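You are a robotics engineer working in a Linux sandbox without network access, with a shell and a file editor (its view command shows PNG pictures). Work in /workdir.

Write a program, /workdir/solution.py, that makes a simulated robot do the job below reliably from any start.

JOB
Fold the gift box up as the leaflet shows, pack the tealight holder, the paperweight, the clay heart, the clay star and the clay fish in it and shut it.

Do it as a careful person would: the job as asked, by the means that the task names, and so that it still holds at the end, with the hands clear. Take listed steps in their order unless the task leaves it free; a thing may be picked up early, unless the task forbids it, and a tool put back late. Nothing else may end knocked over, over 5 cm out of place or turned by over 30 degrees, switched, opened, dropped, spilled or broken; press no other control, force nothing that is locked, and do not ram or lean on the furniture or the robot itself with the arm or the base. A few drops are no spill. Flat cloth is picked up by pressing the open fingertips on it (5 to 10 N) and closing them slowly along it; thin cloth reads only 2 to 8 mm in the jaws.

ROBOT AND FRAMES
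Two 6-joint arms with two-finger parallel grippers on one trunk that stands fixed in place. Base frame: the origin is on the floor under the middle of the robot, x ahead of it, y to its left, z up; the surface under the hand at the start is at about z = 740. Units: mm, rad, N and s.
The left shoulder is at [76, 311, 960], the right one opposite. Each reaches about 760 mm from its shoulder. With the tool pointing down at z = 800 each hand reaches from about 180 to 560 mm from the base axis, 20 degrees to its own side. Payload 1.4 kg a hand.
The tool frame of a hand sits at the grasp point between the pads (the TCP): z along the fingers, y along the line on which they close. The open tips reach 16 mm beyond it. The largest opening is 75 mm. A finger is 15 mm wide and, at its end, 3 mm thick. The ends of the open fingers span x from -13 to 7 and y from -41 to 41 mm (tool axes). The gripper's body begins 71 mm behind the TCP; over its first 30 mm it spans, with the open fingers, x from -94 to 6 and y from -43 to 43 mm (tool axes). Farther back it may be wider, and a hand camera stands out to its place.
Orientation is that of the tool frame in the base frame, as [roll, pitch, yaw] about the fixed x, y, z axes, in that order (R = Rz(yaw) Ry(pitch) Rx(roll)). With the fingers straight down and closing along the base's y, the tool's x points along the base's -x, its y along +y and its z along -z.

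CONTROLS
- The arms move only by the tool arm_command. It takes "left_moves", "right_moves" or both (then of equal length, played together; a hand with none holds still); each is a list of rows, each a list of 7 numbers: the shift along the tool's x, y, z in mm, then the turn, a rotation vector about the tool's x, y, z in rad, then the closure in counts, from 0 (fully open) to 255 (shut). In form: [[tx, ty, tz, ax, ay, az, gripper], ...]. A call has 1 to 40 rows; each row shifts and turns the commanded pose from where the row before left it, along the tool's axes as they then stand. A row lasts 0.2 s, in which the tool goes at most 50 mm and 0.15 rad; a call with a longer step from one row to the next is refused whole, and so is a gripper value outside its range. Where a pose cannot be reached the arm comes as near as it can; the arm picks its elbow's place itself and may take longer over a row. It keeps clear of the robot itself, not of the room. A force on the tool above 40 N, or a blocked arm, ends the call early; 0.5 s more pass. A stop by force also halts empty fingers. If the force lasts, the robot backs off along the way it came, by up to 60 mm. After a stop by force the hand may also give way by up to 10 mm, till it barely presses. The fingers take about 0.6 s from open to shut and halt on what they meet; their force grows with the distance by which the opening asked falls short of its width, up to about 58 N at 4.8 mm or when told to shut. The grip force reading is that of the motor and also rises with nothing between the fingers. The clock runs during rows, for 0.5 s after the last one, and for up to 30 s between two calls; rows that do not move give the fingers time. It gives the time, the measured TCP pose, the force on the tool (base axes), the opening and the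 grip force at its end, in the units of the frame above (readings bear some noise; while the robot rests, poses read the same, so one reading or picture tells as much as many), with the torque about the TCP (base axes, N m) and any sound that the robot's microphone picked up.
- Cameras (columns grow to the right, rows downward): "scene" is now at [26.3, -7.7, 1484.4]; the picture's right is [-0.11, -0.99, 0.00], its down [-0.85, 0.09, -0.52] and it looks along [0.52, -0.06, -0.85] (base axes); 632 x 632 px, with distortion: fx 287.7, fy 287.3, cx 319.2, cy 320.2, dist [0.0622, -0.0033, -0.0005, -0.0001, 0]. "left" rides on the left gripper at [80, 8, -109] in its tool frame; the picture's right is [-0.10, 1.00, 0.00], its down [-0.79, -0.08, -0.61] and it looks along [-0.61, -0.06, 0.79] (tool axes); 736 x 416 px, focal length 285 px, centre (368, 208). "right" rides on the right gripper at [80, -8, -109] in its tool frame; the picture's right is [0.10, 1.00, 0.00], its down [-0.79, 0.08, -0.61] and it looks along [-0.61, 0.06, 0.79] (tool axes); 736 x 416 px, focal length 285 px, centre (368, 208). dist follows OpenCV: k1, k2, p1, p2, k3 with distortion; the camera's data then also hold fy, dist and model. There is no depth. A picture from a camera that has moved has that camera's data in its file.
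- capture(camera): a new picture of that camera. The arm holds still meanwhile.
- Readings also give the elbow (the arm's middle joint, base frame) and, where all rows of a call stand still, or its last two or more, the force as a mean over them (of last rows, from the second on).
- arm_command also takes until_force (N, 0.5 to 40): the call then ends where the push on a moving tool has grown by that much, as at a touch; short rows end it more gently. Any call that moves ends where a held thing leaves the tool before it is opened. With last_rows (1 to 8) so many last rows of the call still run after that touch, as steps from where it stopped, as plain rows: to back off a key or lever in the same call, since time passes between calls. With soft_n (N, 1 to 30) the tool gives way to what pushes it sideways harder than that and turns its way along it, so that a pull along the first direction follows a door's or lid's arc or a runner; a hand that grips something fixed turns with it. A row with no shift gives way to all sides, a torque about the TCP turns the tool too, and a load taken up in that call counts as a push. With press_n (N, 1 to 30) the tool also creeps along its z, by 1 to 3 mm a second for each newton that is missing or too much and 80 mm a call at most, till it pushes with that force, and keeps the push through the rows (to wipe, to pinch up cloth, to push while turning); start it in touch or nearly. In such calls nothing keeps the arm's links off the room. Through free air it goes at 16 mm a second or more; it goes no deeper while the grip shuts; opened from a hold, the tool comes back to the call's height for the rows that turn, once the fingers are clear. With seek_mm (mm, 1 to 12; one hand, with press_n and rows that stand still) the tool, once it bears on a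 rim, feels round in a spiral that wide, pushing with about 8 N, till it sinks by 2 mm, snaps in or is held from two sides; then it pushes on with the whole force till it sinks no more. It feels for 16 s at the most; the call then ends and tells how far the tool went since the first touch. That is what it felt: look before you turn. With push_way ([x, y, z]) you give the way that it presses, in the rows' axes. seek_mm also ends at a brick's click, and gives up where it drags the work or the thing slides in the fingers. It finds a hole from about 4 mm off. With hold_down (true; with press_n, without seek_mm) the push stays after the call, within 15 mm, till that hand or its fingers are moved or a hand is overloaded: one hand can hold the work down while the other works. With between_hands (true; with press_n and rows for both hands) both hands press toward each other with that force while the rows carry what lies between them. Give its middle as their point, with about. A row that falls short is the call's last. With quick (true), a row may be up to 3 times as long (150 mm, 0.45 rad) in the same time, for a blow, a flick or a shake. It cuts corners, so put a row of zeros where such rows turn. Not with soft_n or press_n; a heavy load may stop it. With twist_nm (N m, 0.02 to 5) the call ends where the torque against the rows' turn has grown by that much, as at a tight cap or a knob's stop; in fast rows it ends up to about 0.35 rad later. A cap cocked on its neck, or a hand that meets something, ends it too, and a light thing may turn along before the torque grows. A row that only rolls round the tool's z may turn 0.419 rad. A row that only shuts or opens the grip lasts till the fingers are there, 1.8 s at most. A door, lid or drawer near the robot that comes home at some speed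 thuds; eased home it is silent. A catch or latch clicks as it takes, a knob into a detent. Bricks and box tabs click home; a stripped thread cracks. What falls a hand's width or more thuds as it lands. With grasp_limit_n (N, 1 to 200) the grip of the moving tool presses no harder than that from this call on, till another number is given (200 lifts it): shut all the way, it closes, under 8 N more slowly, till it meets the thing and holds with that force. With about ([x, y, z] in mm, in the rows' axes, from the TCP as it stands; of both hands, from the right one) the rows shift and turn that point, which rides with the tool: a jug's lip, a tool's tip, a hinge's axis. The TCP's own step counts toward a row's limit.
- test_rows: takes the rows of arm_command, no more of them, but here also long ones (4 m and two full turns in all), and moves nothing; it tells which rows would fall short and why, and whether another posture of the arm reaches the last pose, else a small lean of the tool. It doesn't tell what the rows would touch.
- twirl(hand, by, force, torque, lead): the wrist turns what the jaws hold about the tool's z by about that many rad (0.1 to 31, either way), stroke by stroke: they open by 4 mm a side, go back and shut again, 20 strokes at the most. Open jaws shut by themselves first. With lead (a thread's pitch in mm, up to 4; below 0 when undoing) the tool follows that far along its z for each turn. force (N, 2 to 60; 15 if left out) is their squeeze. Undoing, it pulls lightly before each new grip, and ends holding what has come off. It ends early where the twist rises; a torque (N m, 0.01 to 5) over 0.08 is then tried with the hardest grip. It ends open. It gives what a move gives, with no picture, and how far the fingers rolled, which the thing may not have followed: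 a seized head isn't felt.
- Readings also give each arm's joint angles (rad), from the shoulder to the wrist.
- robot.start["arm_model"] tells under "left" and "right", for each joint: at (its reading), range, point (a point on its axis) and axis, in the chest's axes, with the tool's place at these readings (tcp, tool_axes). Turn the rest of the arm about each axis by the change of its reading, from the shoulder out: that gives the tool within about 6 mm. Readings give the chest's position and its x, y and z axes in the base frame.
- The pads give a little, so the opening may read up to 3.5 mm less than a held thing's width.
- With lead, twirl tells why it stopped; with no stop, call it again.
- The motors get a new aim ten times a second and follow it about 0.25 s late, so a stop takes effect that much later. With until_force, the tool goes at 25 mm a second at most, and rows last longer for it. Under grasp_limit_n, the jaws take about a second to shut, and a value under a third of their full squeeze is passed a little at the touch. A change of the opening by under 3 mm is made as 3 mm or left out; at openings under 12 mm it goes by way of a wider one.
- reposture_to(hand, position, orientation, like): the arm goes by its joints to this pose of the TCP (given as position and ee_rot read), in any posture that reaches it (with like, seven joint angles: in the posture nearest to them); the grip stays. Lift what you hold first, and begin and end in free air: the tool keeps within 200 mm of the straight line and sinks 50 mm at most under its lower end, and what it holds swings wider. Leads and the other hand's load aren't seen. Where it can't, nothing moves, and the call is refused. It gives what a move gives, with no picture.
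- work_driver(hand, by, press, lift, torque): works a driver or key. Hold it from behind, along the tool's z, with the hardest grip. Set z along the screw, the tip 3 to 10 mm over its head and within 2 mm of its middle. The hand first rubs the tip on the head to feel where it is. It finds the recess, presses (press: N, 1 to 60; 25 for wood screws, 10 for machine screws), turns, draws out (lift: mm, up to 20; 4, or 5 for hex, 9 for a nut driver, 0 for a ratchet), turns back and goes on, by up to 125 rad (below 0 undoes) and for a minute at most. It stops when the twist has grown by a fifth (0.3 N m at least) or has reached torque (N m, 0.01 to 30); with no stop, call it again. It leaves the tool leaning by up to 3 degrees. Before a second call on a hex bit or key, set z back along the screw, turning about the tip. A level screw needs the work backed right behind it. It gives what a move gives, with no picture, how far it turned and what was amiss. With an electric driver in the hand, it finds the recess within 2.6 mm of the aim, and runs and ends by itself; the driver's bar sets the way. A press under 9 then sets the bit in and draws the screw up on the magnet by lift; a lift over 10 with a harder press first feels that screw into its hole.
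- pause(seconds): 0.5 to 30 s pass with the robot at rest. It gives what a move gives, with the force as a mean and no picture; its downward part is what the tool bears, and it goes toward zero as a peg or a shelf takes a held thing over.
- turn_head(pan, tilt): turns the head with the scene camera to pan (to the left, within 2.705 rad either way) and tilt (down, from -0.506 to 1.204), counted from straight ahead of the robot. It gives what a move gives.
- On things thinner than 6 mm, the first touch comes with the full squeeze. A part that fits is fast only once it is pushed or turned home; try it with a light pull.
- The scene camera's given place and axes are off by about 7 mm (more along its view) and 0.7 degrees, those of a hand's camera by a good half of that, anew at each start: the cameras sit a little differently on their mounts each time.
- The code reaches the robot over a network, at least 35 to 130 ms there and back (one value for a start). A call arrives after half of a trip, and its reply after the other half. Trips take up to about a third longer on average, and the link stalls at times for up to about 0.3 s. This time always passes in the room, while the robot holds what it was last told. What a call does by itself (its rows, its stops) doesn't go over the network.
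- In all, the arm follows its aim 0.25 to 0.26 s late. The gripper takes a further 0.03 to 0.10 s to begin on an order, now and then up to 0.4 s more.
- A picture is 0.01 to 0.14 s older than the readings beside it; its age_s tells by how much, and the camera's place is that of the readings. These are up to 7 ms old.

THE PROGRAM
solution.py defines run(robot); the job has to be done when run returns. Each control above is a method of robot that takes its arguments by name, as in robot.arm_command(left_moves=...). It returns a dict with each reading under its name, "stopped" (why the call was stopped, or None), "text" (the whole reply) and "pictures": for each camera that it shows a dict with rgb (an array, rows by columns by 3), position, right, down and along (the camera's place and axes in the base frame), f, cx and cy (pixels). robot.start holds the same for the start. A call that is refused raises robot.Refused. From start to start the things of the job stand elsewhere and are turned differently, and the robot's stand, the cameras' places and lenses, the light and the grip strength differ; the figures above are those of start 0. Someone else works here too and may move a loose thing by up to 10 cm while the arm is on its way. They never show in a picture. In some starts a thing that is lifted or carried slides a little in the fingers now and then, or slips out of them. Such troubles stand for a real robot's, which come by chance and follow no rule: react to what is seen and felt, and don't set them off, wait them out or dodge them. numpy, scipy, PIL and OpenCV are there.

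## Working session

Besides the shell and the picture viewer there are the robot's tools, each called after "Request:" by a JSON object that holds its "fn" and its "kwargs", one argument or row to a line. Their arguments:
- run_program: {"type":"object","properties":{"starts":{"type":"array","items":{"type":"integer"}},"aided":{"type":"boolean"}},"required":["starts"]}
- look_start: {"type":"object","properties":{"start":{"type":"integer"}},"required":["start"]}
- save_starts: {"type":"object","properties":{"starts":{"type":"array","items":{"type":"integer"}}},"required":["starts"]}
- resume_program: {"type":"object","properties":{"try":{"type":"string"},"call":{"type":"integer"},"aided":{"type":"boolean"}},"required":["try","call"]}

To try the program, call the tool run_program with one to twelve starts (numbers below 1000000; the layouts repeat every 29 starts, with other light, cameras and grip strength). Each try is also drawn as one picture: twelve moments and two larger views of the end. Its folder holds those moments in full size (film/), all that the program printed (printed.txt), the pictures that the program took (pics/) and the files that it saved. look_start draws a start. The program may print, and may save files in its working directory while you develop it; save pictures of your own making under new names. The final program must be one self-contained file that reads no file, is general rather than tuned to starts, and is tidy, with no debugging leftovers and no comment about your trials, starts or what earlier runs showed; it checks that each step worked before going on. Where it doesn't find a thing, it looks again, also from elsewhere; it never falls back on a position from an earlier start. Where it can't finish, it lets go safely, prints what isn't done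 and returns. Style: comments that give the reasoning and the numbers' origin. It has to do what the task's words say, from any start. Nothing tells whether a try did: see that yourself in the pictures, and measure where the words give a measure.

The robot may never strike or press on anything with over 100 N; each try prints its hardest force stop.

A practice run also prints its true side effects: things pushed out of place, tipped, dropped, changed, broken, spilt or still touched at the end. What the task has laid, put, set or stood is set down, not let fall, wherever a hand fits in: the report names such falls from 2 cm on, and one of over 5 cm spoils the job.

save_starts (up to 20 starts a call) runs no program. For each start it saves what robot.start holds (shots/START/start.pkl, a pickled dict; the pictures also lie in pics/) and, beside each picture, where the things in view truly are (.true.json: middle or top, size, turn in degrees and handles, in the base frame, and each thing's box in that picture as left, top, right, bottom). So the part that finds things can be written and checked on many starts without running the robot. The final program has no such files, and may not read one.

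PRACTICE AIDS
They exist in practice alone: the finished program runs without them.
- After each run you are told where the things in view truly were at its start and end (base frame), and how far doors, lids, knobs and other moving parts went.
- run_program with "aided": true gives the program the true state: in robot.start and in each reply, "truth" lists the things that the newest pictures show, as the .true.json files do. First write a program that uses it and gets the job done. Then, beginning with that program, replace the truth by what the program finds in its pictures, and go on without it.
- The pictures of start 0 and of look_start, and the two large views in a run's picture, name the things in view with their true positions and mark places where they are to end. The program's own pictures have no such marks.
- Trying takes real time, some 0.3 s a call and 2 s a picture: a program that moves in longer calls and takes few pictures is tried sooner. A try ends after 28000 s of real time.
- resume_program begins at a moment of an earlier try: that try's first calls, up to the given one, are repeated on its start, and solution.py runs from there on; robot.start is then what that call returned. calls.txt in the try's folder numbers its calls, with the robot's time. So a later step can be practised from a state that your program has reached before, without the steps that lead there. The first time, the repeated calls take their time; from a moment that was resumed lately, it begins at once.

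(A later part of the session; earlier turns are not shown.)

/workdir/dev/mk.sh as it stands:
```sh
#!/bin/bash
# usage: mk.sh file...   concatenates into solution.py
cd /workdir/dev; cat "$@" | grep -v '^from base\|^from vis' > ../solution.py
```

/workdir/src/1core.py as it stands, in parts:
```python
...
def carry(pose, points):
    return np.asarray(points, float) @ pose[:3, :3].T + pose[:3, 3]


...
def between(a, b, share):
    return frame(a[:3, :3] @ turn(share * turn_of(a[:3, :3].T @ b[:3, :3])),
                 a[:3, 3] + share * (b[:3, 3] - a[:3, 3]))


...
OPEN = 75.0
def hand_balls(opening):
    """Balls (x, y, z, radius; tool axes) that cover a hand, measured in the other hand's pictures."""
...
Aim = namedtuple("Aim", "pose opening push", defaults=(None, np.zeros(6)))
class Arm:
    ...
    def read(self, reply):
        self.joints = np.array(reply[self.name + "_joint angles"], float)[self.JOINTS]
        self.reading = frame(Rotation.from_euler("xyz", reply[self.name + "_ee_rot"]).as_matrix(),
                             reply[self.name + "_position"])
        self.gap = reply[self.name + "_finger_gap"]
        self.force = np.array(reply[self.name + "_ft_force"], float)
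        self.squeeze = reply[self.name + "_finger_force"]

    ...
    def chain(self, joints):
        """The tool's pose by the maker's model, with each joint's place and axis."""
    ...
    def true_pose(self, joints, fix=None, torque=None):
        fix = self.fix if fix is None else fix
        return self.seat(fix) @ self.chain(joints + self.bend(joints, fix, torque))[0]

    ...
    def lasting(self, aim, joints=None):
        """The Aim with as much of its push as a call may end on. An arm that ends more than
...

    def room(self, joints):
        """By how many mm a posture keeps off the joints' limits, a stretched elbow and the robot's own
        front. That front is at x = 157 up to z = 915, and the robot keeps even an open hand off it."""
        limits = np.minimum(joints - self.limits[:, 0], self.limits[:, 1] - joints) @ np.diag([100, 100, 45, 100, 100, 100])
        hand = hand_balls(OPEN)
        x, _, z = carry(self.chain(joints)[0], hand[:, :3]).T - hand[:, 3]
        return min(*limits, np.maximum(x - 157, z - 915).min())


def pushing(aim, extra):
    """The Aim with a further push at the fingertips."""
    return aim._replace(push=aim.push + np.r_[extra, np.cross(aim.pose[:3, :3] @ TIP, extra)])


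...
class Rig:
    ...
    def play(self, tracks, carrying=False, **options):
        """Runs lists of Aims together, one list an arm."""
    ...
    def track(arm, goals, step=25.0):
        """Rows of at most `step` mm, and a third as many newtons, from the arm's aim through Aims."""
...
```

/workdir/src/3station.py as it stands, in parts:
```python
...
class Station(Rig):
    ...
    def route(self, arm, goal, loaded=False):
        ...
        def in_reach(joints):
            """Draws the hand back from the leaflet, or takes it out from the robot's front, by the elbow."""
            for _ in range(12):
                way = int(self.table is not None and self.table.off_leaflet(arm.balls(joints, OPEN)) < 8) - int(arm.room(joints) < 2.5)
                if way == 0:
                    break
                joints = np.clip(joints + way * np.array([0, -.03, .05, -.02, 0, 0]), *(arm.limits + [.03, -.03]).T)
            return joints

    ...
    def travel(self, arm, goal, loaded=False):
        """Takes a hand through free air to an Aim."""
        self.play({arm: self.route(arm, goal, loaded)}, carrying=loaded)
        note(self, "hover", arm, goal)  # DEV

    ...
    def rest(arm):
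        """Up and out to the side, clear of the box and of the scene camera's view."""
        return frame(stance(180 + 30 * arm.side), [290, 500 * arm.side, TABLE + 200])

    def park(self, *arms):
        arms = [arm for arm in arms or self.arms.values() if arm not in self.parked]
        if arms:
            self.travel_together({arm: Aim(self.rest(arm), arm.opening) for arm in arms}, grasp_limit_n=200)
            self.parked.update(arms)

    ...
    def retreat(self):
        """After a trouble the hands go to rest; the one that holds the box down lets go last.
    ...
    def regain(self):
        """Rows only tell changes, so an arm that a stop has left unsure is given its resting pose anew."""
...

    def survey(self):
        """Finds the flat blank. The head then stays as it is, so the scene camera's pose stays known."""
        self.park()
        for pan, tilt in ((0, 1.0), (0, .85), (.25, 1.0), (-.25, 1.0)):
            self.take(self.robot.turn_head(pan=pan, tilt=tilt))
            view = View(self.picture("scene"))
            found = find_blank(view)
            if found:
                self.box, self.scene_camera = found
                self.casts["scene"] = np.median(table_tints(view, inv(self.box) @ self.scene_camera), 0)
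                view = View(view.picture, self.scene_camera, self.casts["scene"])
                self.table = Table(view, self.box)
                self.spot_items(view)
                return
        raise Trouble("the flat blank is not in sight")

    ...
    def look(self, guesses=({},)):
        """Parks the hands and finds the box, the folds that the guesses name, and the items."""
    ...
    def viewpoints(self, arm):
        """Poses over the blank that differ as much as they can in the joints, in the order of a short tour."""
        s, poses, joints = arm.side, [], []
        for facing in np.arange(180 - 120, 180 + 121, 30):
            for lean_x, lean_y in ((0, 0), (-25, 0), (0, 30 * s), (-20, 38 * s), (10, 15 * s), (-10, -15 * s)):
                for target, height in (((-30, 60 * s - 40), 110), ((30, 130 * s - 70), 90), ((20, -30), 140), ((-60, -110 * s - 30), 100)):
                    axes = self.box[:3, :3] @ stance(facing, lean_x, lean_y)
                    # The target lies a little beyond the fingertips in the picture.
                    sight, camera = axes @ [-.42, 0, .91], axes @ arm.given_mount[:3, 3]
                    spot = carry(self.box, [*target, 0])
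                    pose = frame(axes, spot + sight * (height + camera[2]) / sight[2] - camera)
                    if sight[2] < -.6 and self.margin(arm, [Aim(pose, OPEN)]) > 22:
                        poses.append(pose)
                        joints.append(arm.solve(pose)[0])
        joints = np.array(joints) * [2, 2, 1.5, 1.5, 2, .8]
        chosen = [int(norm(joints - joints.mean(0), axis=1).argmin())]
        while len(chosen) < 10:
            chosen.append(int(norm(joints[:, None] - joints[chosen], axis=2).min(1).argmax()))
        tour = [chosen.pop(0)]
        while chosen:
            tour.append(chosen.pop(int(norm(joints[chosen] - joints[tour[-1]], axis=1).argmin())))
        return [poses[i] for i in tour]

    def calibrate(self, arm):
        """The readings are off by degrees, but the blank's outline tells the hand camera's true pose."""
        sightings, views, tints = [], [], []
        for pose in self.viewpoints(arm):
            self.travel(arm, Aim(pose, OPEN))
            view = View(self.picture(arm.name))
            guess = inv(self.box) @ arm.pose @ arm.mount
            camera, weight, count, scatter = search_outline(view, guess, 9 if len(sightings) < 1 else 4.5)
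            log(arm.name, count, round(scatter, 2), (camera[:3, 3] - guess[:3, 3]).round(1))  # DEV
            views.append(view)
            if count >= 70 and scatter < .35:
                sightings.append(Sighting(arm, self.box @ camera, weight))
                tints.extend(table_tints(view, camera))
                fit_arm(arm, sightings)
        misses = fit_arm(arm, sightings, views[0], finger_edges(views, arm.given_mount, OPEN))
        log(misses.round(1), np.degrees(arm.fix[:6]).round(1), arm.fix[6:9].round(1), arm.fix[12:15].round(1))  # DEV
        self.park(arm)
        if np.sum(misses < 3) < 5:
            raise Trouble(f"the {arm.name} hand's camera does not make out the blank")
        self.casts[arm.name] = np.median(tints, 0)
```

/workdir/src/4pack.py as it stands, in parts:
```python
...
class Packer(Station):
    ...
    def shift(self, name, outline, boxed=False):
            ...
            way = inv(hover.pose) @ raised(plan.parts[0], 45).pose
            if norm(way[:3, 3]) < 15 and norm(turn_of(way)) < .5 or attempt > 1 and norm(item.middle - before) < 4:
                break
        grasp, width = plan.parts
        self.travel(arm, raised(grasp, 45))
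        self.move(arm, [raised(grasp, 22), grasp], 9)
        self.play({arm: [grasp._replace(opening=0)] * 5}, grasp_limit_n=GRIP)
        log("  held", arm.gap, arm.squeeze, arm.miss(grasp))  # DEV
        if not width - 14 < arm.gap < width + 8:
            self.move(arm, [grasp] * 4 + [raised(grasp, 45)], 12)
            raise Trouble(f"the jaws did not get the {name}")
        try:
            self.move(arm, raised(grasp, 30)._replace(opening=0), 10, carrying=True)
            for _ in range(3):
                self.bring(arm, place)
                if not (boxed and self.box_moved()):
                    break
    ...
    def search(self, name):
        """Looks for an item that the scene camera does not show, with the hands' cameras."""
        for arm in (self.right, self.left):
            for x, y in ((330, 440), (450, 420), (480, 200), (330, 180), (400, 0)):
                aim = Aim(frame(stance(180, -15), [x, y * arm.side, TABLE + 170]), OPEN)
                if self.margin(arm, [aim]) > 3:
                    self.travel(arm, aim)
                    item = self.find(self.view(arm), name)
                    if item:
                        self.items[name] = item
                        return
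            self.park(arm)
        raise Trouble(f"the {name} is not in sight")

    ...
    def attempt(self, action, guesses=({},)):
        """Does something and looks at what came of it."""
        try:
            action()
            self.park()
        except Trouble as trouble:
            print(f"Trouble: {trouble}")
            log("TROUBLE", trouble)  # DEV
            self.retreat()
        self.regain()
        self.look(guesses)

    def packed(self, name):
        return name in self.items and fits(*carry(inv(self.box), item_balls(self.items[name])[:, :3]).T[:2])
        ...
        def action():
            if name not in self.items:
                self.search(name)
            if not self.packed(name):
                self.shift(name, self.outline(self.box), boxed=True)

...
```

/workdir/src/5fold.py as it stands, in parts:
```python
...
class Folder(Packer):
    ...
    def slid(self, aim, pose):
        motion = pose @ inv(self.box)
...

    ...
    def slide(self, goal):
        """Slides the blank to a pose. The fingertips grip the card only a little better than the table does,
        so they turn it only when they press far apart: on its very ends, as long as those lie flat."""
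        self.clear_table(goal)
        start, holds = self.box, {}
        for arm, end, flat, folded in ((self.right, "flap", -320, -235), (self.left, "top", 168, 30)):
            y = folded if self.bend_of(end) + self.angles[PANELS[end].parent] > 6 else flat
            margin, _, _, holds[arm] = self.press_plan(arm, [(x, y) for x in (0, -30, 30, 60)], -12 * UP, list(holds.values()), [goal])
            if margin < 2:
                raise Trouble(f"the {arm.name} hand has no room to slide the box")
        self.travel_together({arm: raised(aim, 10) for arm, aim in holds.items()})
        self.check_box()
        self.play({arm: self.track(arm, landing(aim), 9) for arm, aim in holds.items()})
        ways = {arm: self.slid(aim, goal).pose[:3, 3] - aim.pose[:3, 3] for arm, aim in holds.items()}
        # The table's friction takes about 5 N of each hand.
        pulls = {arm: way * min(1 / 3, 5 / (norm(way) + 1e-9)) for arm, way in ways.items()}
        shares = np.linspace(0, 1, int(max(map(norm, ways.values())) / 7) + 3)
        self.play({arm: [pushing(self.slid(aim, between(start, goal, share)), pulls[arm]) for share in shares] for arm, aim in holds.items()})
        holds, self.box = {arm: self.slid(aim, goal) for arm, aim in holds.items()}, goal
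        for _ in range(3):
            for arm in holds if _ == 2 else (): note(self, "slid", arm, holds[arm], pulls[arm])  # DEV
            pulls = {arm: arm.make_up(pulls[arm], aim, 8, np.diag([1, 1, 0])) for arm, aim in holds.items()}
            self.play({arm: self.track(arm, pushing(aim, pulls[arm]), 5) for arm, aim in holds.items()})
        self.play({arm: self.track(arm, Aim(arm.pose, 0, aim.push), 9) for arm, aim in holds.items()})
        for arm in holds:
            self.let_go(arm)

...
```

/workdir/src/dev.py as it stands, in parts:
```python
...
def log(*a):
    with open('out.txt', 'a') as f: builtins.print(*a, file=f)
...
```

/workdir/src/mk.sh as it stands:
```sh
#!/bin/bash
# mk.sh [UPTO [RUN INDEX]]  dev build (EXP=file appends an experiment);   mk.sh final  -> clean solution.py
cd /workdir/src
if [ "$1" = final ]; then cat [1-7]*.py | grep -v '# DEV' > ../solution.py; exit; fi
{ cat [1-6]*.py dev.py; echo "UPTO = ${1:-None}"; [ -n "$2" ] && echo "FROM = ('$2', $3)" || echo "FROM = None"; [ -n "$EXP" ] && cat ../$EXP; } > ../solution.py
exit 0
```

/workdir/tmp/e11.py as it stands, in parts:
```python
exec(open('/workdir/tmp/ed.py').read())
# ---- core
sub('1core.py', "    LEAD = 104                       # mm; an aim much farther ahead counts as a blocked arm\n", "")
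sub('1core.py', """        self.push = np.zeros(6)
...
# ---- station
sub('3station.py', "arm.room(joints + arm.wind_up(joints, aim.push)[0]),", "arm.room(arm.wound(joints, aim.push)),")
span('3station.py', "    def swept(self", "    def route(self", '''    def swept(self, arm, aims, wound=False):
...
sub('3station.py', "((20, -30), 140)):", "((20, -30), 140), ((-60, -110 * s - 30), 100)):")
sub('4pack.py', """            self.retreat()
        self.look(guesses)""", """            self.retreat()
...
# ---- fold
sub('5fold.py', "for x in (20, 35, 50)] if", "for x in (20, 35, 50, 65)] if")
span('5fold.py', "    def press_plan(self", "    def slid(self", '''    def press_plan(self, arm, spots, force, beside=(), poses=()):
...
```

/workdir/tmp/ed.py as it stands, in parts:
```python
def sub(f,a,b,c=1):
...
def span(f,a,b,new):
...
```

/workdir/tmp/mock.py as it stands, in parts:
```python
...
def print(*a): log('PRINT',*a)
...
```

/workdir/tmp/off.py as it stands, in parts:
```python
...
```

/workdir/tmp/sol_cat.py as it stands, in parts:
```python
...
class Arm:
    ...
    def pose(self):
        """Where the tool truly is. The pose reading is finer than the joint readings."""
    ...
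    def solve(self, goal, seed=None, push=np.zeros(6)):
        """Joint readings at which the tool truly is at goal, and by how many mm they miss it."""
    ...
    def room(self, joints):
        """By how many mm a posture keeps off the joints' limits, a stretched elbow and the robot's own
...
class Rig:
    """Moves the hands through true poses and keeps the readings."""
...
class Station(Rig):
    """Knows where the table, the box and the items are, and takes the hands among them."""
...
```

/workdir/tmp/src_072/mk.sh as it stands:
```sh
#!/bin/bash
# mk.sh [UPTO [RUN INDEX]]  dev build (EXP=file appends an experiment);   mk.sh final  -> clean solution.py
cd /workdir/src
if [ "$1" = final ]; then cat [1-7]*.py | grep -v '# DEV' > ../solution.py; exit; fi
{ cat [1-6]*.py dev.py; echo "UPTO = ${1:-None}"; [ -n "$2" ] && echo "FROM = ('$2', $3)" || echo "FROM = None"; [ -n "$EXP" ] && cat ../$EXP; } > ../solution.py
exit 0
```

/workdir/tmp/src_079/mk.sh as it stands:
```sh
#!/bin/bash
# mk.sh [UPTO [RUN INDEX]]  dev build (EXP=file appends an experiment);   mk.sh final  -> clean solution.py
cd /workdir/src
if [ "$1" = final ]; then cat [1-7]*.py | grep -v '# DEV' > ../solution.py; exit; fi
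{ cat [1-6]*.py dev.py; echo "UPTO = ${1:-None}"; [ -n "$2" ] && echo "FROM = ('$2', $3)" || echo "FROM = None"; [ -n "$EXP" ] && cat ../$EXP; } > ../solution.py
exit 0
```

```bash
cd /workdir && sed -n '/== 4 /,/== 5 /p;/== 19 /,/== 20 /p' runs/080_start290/out.txt | cut -c1-200; echo; sed -n '/== 4 /,/== 5 /p' runs/080_start294/out.txt | cut -c1-200; echo; sed -n '/== 19 /,/== 20 /p' runs/080_start300/out.txt | cut -c1-200; echo;  sed -n '/== 6 /,/== 7 /p' runs/080_start295/out.txt | grep -v follow | cut -c1-200
```

```text
== 4 slide the blank into reach (call 47, 116 s, real 163, near 999)
  item paperweight right [ 512.6 -306.2  740. ] [0.  1.1 0. ] 0.86 48 31 [ 0.  0. -1.] err [-2.5 -0.6]
  held 47.7 16.9 [-0.6 -0.1 -1.9]
  lead left 3 [0. 0. 0.] [ 0.1 -0.3 -0.4]
  lead right 168 [0. 0. 0.] [ 9.1 -0.3 -1.6]
  !! 135.7 stopped in row 1 (right hand): the held thing left the tool; the commanded pose is now the measured one []
TROUBLE the item has slipped out of the jaws
 look 145 box [452.1  60.4] -19.3 err [ 0. -0.] -0.3 fit 0.001 
  item paperweight right [ 513.4 -300.5  740. ] [0.6 0.1 0. ] 0.86 47 31 [ 0.  0. -1.] err [-1.7 -0.9]
  held 46.3 16.8 [-0.5  0.3 -1.4]
  down 46.3 [ 0.6 -0.4 -1.3]
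 look 173 box [452.1  60.4] -19.3 err [ 0. -0.] -0.3 fit 0.001 
  item clay star left [640.6  37.6 740. ] [-1.9  1.3  0. ] 1.4 51 30 [ 0.7 -0.3 -0.7] err [-0.6 -0.8]
    hover l miss [ 2.3 -1.8  5.9]  gap 69.0 0.2   
  held 31.3 17.5 [ 1.1 -0.1 -0.8]
TROUBLE the jaws did not get the clay star
 look 206 box [452.1  60.4] -19.3 err [ 0. -0.] -0.3 fit 0.000 
  item clay star right [659.1  36.1 740. ] [4.6 3.  0. ] 0.85 49 16 [ 0.7  0.3 -0.7] err [7.  1.7]
  held 47.1 17.2 [-0.2 -0.7 -0.2]
  lead right 68 [0. 0. 0.] [ 1.9 -0.2 -1.5]
  down 47.1 [ 0.6  0.5 -1.4]
 look 248 box [452.1  60.4] -19.3 err [-0. -0.] -0.3 fit 0.000 
    slid r miss [8.1 2.  0.4] x [ 4.  -4.5  0. ] gap 0.0 39.9   
    slid l miss [-1.1  3.8 -1.9] x [-6.6 -1.6  0. ] gap 0.0 44.3   
 look 278 box [393.3  15.4] -3.2 err [0.1 0. ] -0.2 fit 0.000 
    slid r miss [3.1 1.4 0.4] x [ 4.7 -2.   0. ] gap 0.0 39.8   
    slid l miss [-1.8 -0.2 -1.8] x [-6.1 -2.5  0. ] gap 0.0 44.9   
 look 302 box [388.3  10.8] -1.0 err [0.2 0.4] 0.0 fit 0.000 
== 5 fold the near side up (call 117, 302 s, real 437, near 311)
== 19 pack the clay star (call 537, 1521 s, real 1986, near 349)
  item clay star right [ 416.5 -482.3  740. ] [1.2 1.8 0. ] 1.17 50 48 [ 0.  0. -1.] err [-0.7 -2.6]
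  held 50.7 16.4 [ 2.  -0.3 -1. ]
  lead left 4 [0. 0. 0.] [-1.   0.3 -0.4]
  lead right 440 [0. 0. 0.] [ 7.9 -1.2 -0.7]
  !! 1572.8 stopped in row 9 (right hand): the held thing left the tool; the commanded pose is now the measured one []
TROUBLE the item has slipped out of the jaws
 look 1582 box [383.    6.3] -1.3 err [-1.1 -0.1] -0.3 fit 0.000 
  item clay star right [ 469.2 -407.3  740. ] [-0.1  0.7  0. ] 1.15 49 41 [ 0.  0. -1.] err [ 0.1 -1.7]
  held 47.5 16.6 [ 0.7 -0.7 -0.1]
  down 47.5 [3.6 1.2 0.7]
 look 1651 box [383.    6.4] -1.3 err [-1.1 -0. ] -0.3 fit 0.000 
== 20 shut the box (call 562, 1651 s, real 2166, near 315)

== 4 slide the blank into reach (call 46, 111 s, real 148, near 999)
  item clay fish left [501.9 381.4 740. ] [ 2.6 -0.1  0. ] 1.29 37 24 [ 0.  0. -1.] err [-1.1  0.8]
  held 32.6 15.6 [ 0.4 -0.3 -0.2]
  lead left 1 [0. 0. 0.] [ 8.7  2.4 -0.7]
  lead right 5 [0. 0. 0.] [ 0.3  0.9 -0.1]
  !! 130.3 stopped in row 3 (left hand): the held thing left the tool; the commanded pose is now the measured one []
TROUBLE stopped in row 3 (left hand): the held thing left the tool; the commanded pose is now the measured one
 look 137 box [493.  118.6] 23.7 err [-0.  0.] 0.7 fit 0.000 
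  item tealight holder right [ 475.3 -324.3  740. ] [0.8 0.4 0. ] 1.05 58 37 [ 0.  0. -1.] err [ 5.3 -0.9]
  held 54.2 15.7 [ 0.6 -0.4  1. ]
  down 54.2 [-1.8 -1.1  0.4]
 look 163 box [493.  118.6] 23.7 err [0. 0.] 0.7 fit 0.000 
  lead right 90 [ -4.8  -2.9 -11.5] [ 4.4  2.1 10.5]
  lead right 88 [ -4.9  -2.7 -10.2] [5.  2.1 8.7]
    slid r miss [-10.2  -0.2  -2.7] x [-5.7 -3.2  0. ] gap 0.0 38.9   
    slid l miss [-9.2  3.7 -2.3] x [-0.1 -4.1  0. ] gap 0.0 0.0   
  lead right 84 [-4.9 -2.5 -9.1] [4.4 2.5 9.4]
 look 198 box [464.7  15.7] 1.8 err [1.7 0.2] 0.8 fit 0.000 
  lead right 92 [ -5.8  -1.8 -12. ] [ 7.1  1.8 10.7]
    slid r miss [-7.1 -1.1 -2.9] x [-6.5 -2.2  0. ] gap 0.0 39.3   
    slid l miss [-5.6 -1.8 -2.2] x [-3.6 -2.8  0. ] gap 0.0 0.3   
 look 220 box [457.4  11.8] 0.1 err [1.4 0.2] 0.1 fit 0.000 
== 5 fold the near side up (call 92, 220 s, real 335, near 335)

== 19 pack the clay star (call 441, 1259 s, real 1594, near 373)
  item clay star left [698.2 288.3 740. ] [-4.   1.9  0. ] 1.11 39 35 [ 0.7  0.2 -0.7] err [-5.9 -1.6]
  held 50.5 18.7 [-0.8  0.7 -5. ]
TROUBLE the jaws did not get the clay star
 look 1289 box [394.   18.3] 1.1 err [-0.1 -0.6] 0.1 fit 0.002 no: fish
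  item clay star left [700.2 292.7 740. ] [-1.9  3.   0. ] 1.12 41 34 [ 0.7  0.2 -0.7] err [-3.9 -1.2]
  held 50.5 19.2 [-1.3 -0.3 -3.2]
TROUBLE the jaws did not get the clay star
 look 1320 box [394.   18.3] 1.1 err [-0.1 -0.6] 0.1 fit 0.002 no: fish
  item clay star left [700.8 293.5 740. ] [-2.3  1.2  0. ] 1.2 50 34 [ 0.7 -0.  -0.7] err [-4.4 -3.4]
    hover l miss [2.  1.8 6.3]  gap 68.0 0.1   
  held 45.9 17.7 [-1.6  0.2 -3.1]
  down 45.9 [ 0.1  0.9 -4. ]
 look 1360 box [394.   18.3] 1.1 err [-0.1 -0.6] 0.1 fit 0.002 no: fish
== 20 shut the box (call 473, 1360 s, real 1719, near 335)

== 6 fold the far side up (call 106, 261 s, real 351, near 38)
  plan left 19.6 13.0 [-0.1 -0.3 -0.9] (30, array([-30. , -22.4,   3.9]))
    hold r miss [-3.4  1.7  0.5] x [-4.6  1.3 19.6] gap 0.0 38.0  ns=86.5 nbe=-10.7 nfe=-10.7  
    met l miss [-0.2 -0.1 -0.1]  gap 62.5 1.2 tilt [-0.  -0.   0.1] err [-0.2  0.4] 0.0 
  lead left 22 [ 0.  0. -3.] [-0.9  0.2 -0.1]
  lead right 91 [  5.9  -0.2 -21. ] [1.6 0.4 1.8]
  !! 287.8 stopped in row 24 (right hand): the force on the tool passed its limit at 40 N (the readings are from after the stop); the commanded pose is now the measured one []
TROUBLE stopped in row 24 (right hand): the force on the tool passed its limit at 40 N (the readings are from after the stop); the commanded pose is now the measured one
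 look 302 box [386.6  13.2] -1.5 err [-0.1  0.1] -0.5 fit 0.000 fs=7() 
  plan left 23.8 20.0 [-0.1 -0.4 -0.9] (30, array([-27.9, -50.4,   4.8]))
    hold r miss [-2.8  1.7  0.4] x [-3.5 -0.7 20.3] gap 0.0 0.0  fs=6.7  
    dwelt l miss [-2.1 -0.2 -2.5]  gap 34.0 2.4  err [0.9 0.1] -1.5 
 look 360 box [385.   13.7] -0.7 err [-0.7  0.5] -0.7 fit 0.000 fs=84() 
== 7 fold the near front ear in (call 143, 360 s, real 472, near 34)
```

```bash
cd /workdir && sed -i '/^for c,d,r in L/d' tmp/t5.py && python tmp/t5.py
```

```text
[[-2.58 -1.54  0.42 -1.54  0.03 -2.06]
 [ 3.02  2.06  3.05  1.54  3.11  2.06]]
[ 0.54  0.7   1.49  0.73  1.09 -0.08] [390.79  17.59 840.  ]
[ 0.1   0.99  0.95  1.22  1.05 -1.11] [518.08 206.09 830.  ]
[0.02 1.1  0.92 1.19 1.05 1.43] [538.39 168.1  830.  ]
[-0.07  0.78  1.66  0.52  0.85  1.82] [518.08 190.87 830.  ]
[ 0.46  0.47  2.14 -0.03  1.04  1.39] [372.54   8.4  840.  ]
[0.91 0.54 1.74 0.52 1.87 1.76] [352.29 -65.13 840.  ]
[ 1.    0.59  1.65  0.59  1.9  -0.25] [341.92 -21.91 840.  ]
[ 0.56  0.84  1.31  0.93  1.88 -1.67] [507.65 127.4  830.  ]
[0.5  1.   0.93 1.13 1.88 0.36] [488.37 106.23 830.  ]
[ 0.62  0.29  2.17  0.28  1.77 -1.66] [419.51 135.78 850.  ]
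0 25 miss 0.0 room 33.3 leaf 191.4
1 15 miss 0.0 room 23.9 leaf 116.9
2 34 miss 0.0 room 22.6 leaf 85.0
3 12 miss 0.0 room 22.6 leaf 94.2
[[  0.02   1.1    0.92   1.19   1.05   1.43   0.    22.63  94.21 538.39 168.1  830.  ]
 [  0.01   1.06   1.     1.12   1.03   1.47   0.02  25.95  95.5  539.68 170.07 829.01]
 [  0.     1.03   1.07   1.05   1.01   1.5    0.01  29.28  96.08 540.28 172.17 828.23]
 [ -0.     1.     1.14   0.99   0.99   1.54   0.01  32.6   97.4  540.15 174.38 827.67]
 [ -0.01   0.97   1.22   0.92   0.97   1.58   0.    35.92  99.48 539.26 176.67 827.32]
 [ -0.02   0.94   1.29   0.85   0.95   1.62   0.    39.25 102.33 537.62 179.02 827.21]
 [ -0.03   0.91   1.37   0.79   0.93   1.66   0.    39.96 105.93 535.22 181.41 827.31]
 [ -0.04   0.88   1.44   0.72   0.91   1.7    0.    36.06 110.27 532.05 183.81 827.64]
 [ -0.05   0.84   1.51   0.65   0.89   1.74   0.    32.16 115.35 528.12 186.2  828.2 ]
 [ -0.06   0.81   1.59   0.59   0.87   1.78   0.    28.26 121.15 523.45 188.56 828.99]
 [ -0.07   0.78   1.66   0.52   0.85   1.82   0.    24.37 127.66 518.04 190.87 830.  ]
 [ -0.07   0.78   1.66   0.52   0.85   1.82   0.    24.37 127.64 518.08 190.87 830.  ]]
4 16 miss 0.0 room 24.4 leaf 127.6
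5 13 miss 0.0 room 30.0 leaf 251.6
6 28 miss 0.0 room 20.0 leaf 310.5
7 20 miss 0.0 room 39.2 leaf 149.5
8 28 miss 0.0 room 23.2 leaf 149.2
9 28 miss 0.0 room 23.2 leaf 168.1
```

```bash
cd /workdir && cat > dev/x4.py <<'E'
_route = Station.route
def route(self, arm, goal, loaded=False):
    rt = _route(self, arm, goal, loaded); q = arm.aim_joints
    log('route', arm.name, 'now', arm.joints.round(2).tolist())
    for aim in rt:
        q, m = arm.solve(aim.pose, q); log('     ', q.round(2).tolist(), round(m, 1), round(arm.room(q)), aim.pose[:3, 3])
    return rt
Station.route = route
_take = Rig.take
def take(self, reply):
    _take(self, reply)
    if reply['stopped']: log(reply['text'])
Rig.take = take
E
EXP=dev/x4.py src/mk.sh 2
```

```text
(no output)
```

Request:
{"fn": "run_program", "kwargs": {
  "starts": [305],
  "aided": true
}}

```text
start 305: the program ran to its end; ended at 32 s after 11 calls; force stops 0; side effects: none; picture: runs/081_start305/film.png
truly, at the start (base frame, mm): gift box middle [484.0, 75.0, 741.0], turned 172.0 degrees; tealight holder middle [413.0, -497.0, 749.0], turned 97.0 degrees; gift box inside top [484.0, 74.0, 743.0], turned 172.0 degrees; paperweight middle [643.0, -338.0, 749.0], turned -160.0 degrees; clay heart middle [421.0, 387.0, 748.0], turned 126.0 degrees; clay star middle [701.0, 327.0, 748.0], turned 129.0 degrees; clay fish middle [768.0, 234.0, 748.0], turned -109.0 degrees; gift box lid flap middle [438.0, -243.0, 741.0], turned to 0.0 degrees (shut 90.0, open 0.0); gift box right front ear middle [379.0, 204.0, 741.0], turned to -0.0 degrees (shut 90.0, open 0.0); gift box right lid wing middle [342.0, -129.0, 741.0], turned to 0.0 degrees (shut 90.0, open 0.0); gift box lid middle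 [453.0, -142.0, 741.0], turned to 0.0 degrees (shut 90.0, open 0.0); gift box inner wall middle [508.0, 243.0, 741.0], turned to -0.0 degrees (shut 90.0, open 0.0)
truly, at the end (base frame, mm): gift box middle [484.0, 75.0, 741.0], turned 172.0 degrees; tealight holder middle [413.0, -497.0, 749.0], turned 97.0 degrees; gift box inside top [484.0, 74.0, 743.0], turned 172.0 degrees; paperweight middle [643.0, -338.0, 749.0], turned -160.0 degrees; clay heart middle [421.0, 387.0, 748.0], turned 126.0 degrees; clay star middle [701.0, 327.0, 748.0], turned 129.0 degrees; clay fish middle [768.0, 234.0, 748.0], turned -109.0 degrees; gift box front wall middle [500.0, 187.0, 741.0], turned to -0.0 degrees (shut 90.0, open 0.0); gift box wall top middle [504.0, 215.0, 741.0], turned to -0.0 degrees (shut 90.0, open 0.0); gift box right front ear middle [379.0, 204.0, 741.0], turned to -0.0 degrees (shut 90.0, open 0.0); gift box inner wall middle [508.0, 243.0, 741.0], turned to -0.0 degrees (shut 90.0, open 0.0); gift box right side middle [363.0, 93.0, 741.0], turned to 0.0 degrees (shut 90.0, open 0.0); gift box left front ear middle [621.0, 169.0, 741.0], turned to -0.0 degrees (shut 90.0, open 0.0); gift box left side middle [605.0, 58.0, 741.0], turned to 0.0 degrees (shut 90.0, open 0.0); gift box back wall middle [468.0, -36.0, 741.0], turned to -0.0 degrees (shut 90.0, open 0.0); gift box right back ear middle [347.0, -18.0, 741.0], turned to 0.0 degrees (shut 90.0, open 0.0)
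truly, parts that move: gift box lid flap turns from 90 (shut) to 0 (open) degrees: 0 at the start, 0 to 0 on the way, 0 at the end; gift box right front ear turns from 90 (shut) to 0 (open) degrees: -0 at the start, -0 to -0 on the way, -0 at the end; gift box right lid wing turns from 90 (shut) to 0 (open) degrees: 0 at the start, 0 to 0 on the way, 0 at the end; gift box lid turns from 90 (shut) to 0 (open) degrees: 0 at the start, 0 to 0 on the way, 0 at the end; gift box inner wall turns from 90 (shut) to 0 (open) degrees: -0 at the start, -0 to -0 on the way, -0 at the end; gift box wall top turns from 90 (shut) to 0 (open) degrees: -0 at the start, -0 to -0 on the way, -0 at the end; gift box front wall turns from 90 (shut) to 0 (open) degrees: -0 at the start, -0 to -0 on the way, -0 at the end; gift box right back ear turns from 90 (shut) to 0 (open) degrees: 0 at the start, 0 to 0 on the way, 0 at the end
```

```bash
cd /workdir && dev/o | tail -62 | cut -c1-200
```

```text
      [0.04, 1.41, 0.45, 1.51, 1.05, 0.91] 0.0 1 [510.7 170.2 794.7]
      [0.04, 1.42, 0.45, 1.51, 1.05, 0.99] 0.0 1 [512.7 169.3 792.3]
      [0.04, 1.42, 0.45, 1.51, 1.05, 1.07] 0.0 1 [514.8 168.5 789.7]
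      [0.03, 1.4, 0.45, 1.51, 1.05, 1.15] 0.0 1 [520.9 167.9 798.6]
      [0.03, 1.41, 0.45, 1.51, 1.05, 1.22] 0.0 1 [523.4 167.6 795.7]
      [0.03, 1.42, 0.45, 1.51, 1.05, 1.3] 0.0 1 [525.9 167.5 792.7]
      [0.03, 1.43, 0.45, 1.51, 1.05, 1.38] 0.0 1 [528.5 167.7 789.4]
      [0.03, 1.3, 0.57, 1.45, 1.05, 1.4] 0.0 7 [533.1 167.7 818.7]
      [0.03, 1.22, 0.62, 1.42, 1.05, 1.41] 0.0 9 [537.7 167.8 848. ]
      [0.03, 1.15, 0.64, 1.42, 1.04, 1.42] 0.0 10 [542.3 167.8 877.3]
      [0.03, 1.1, 0.62, 1.42, 1.05, 1.44] 0.0 9 [547.  167.9 906.6]
      [0.03, 1.07, 0.56, 1.45, 1.05, 1.45] 0.0 6 [551.6 167.9 935.9]
      [0.03, 1.07, 0.45, 1.51, 1.05, 1.46] 0.0 1 [556.2 168.  965.2]
      [0.03, 1.09, 0.54, 1.47, 1.05, 1.46] 0.0 5 [551.7 168.  931.4]
      [0.03, 1.15, 0.57, 1.46, 1.05, 1.46] 0.0 7 [547.3 168.  897.6]
      [0.03, 1.23, 0.54, 1.48, 1.05, 1.46] 0.0 5 [542.8 168.  863.8]
      [0.03, 1.35, 0.44, 1.54, 1.05, 1.46] 0.7 0 [538.3 168.  830. ]
left 154 0.16 [-8.6 -4.6 12.3]
route left now [0.03, 1.35, 0.45, 1.55, 1.05, 1.46]
      [0.03, 1.35, 0.45, 1.51, 1.05, 1.46] 0.0 1 [543.9 168.9 832. ]
      [0.02, 1.31, 0.52, 1.48, 1.03, 1.49] 0.0 4 [543.2 170.2 834. ]
      [0.01, 1.28, 0.59, 1.42, 1.02, 1.52] 0.0 8 [545.8 171.7 833.3]
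      [0.01, 1.25, 0.67, 1.36, 1.0, 1.55] 0.0 11 [547.6 173.2 832.7]
      [0.0, 1.22, 0.74, 1.3, 0.99, 1.58] 0.0 14 [548.6 174.8 832.1]
      [-0.01, 1.18, 0.82, 1.24, 0.97, 1.6] 0.0 18 [548.8 176.4 831.6]
      [-0.01, 1.15, 0.89, 1.18, 0.96, 1.63] 0.0 21 [548.3 178.1 831.1]
      [-0.02, 1.12, 0.97, 1.12, 0.94, 1.66] 0.0 25 [547.  179.8 830.7]
      [-0.03, 1.08, 1.04, 1.06, 0.93, 1.69] 0.0 28 [545.  181.5 830.3]
      [-0.03, 1.05, 1.12, 1.0, 0.91, 1.72] 0.0 31 [542.3 183.1 830. ]
      [-0.04, 1.02, 1.19, 0.94, 0.9, 1.74] 0.0 31 [538.9 184.8 829.8]
      [-0.05, 0.99, 1.27, 0.89, 0.88, 1.77] 0.0 29 [534.7 186.4 829.7]
      [-0.05, 0.95, 1.34, 0.83, 0.87, 1.8] 0.0 26 [529.8 187.9 829.7]
      [-0.06, 0.92, 1.42, 0.77, 0.85, 1.83] 0.0 23 [524.2 189.4 829.8]
      [-0.06, 0.89, 1.49, 0.71, 0.84, 1.86] 0.0 20 [517.9 190.8 830. ]
      [-0.06, 0.89, 1.49, 0.71, 0.84, 1.86] 0.0 20 [518.  190.8 830. ]
  lead left 14 [0. 0. 0.] [-4.8 -1.4  0.5]
  lead right 1 [0. 0. 0.] [-0.7  0.3  0.3]
  !! 31.5 stopped in row 16 (left hand): the arm was blocked; the commanded pose is now the measured one []
time: 31.5
left_position: [517.3, 185.7, 813.9]
left_ee_rot: [2.925, -0.705, -1.152]
left_ft_force: [-4.8, -1.4, 0.5]
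left_wrist_torque: [-0.02, -0.02, 0.02]
left_finger_gap: 74.9
left_finger_force: 0.0
left_joint angles: [-0.063, 0.89, 0.0, 1.525, 0.702, 0.84, 1.855]
left_elbow: [285.0, 313.9, 1126.1]
right_position: [289.6, -500.1, 941.9]
right_ee_rot: [3.14, 0.002, 2.625]
right_ft_force: [-0.7, 0.3, 0.3]
right_wrist_torque: [-0.01, 0.01, 0.02]
right_finger_gap: 74.9
right_finger_force: 0.0
right_joint angles: [-0.693, 0.295, 0.0, 1.637, 1.208, 1.569, -0.175]
right_elbow: [134.2, -361.9, 1212.9]
left joints allow a turn about the tool's z of: [4.014, -0.175]
chest position: [-0.0, 0.1, 960.0]
chest axes: [[1.0, 0.0, 0.0], [0.0, 1.0, 0.0], [0.0, 0.0, 1.0]]
head pan, tilt: [0.002, 0.998]
stops so far: 1
stopped in row 16 (left hand): the arm was blocked; the commanded pose is now the measured one
== FAILED Trouble('stopped in row 16 (left hand): the arm was blocked; the commanded pose is now the measured one')
```

```bash
cd /workdir && cat > tmp/e.py <<'E'
exec(open('/workdir/tmp/ed.py').read())
span('1core.py','    def room(self, joints):','def pushing(','''    def off_front(self, joints):
        """The robot keeps even an open hand off its own front, which is at x = 157 up to z = 915."""
        hand = hand_balls(OPEN)
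        x, _, z = carry(self.chain(joints)[0], hand[:, :3]).T - hand[:, 3]
        return np.maximum(x - 157, z - 915).min()

    def room(self, joints):
        """By how many mm a posture keeps off the joints' limits, a stretched elbow and the robot's front."""
        limits = np.minimum(joints - self.limits[:, 0], self.limits[:, 1] - joints) * [100, 100, 45, 100, 100, 100]
        return min(*limits, self.off_front(joints))


''')
sub('3station.py','int(arm.room(joints) < 2.5)','int(arm.off_front(joints) < 2.5)')
sub('3station.py','''        """Poses over the blank that differ as much as they can in the joints, in the order of a short tour."""
        s, poses, joints = arm.side, [], []''','''        """Postures over the blank that differ as much as they can, in the order of a short tour."""
        s, postures = arm.side, []''')
sub('3station.py','''                        poses.append(pose)
                        joints.append(arm.solve(pose)[0])
        joints = np.array(joints) * [2, 2, 1.5, 1.5, 2, .8]''','''                        postures.append(arm.solve(pose)[0])
        joints = np.array(postures) * [2, 2, 1.5, 1.5, 2, .8]''')
sub('3station.py','return [poses[i] for i in tour]','return [postures[i] for i in tour]')
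sub('3station.py','''        for pose in self.viewpoints(arm):
            self.travel(arm, Aim(pose, OPEN))
''','''        for posture in self.viewpoints(arm):
            if not self.safely(partial(self.travel, arm, Aim(arm.true_pose(posture), OPEN))):
                continue
''')
sub('3station.py','''    def survey(self):''','''    def safely(self, action):
        """Whether an action went without trouble. If not, the hands are back at rest."""
        try:
            action()
            return True
        except Trouble as trouble:
            print(f"Trouble: {trouble}")
            log("TROUBLE", trouble)  # DEV
            self.retreat()
            self.regain()
            return False

    def survey(self):''')
sub('3station.py','''        self.park(arm)
        if np.sum(misses < 3) < 5:''','''        self.safely(self.park)
        if np.sum(misses < 3) < 5:''')
sub('3station.py','''        """Finds the flat blank. The head then stays as it is, so the scene camera's pose stays known."""
        self.park()
''','''        """Finds the flat blank. The head then stays as it is, so the scene camera's pose stays known."""
        self.safely(self.park)
''')
span('4pack.py','''        try:
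            action()
            self.park()''','        self.look(guesses)\n\n    def packed','''        self.safely(action)
        self.safely(self.park)
''')
sub('4pack.py','if not width - 14 < arm.gap < width + 8:','if not width - 14 < arm.gap < min(width + 14, grasp.opening - 2):')
sub('5fold.py','''        self.play({arm: [pushing(self.slid(aim, between(start, goal, share)), pulls[arm]) for share in shares] for arm, aim in holds.items()})''',
'''        tracks = {arm: [pushing(self.slid(aim, between(start, goal, share)), pulls[arm]) for share in shares] for arm, aim in holds.items()}
        self.play({arm: track + [arm.lasting(track[-1])] for arm, track in tracks.items()})''')
E
python tmp/e.py; grep -n "regain\|unsure" src/*.py
```

```text
src/1core.py:265:        self.unsure = set()      # the arms whose command a stop has changed
src/1core.py:317:                self.unsure.add(arm)
src/3station.py:139:        self.unsure.update(arms)
src/3station.py:147:    def regain(self):
src/3station.py:148:        """Rows only tell changes, so an arm that a stop has left unsure is given its resting pose anew."""
src/3station.py:149:        for arm in sorted(self.unsure, key=lambda arm: arm.name):
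src/3station.py:160:            self.unsure.remove(arm)
src/3station.py:171:            self.regain()
```

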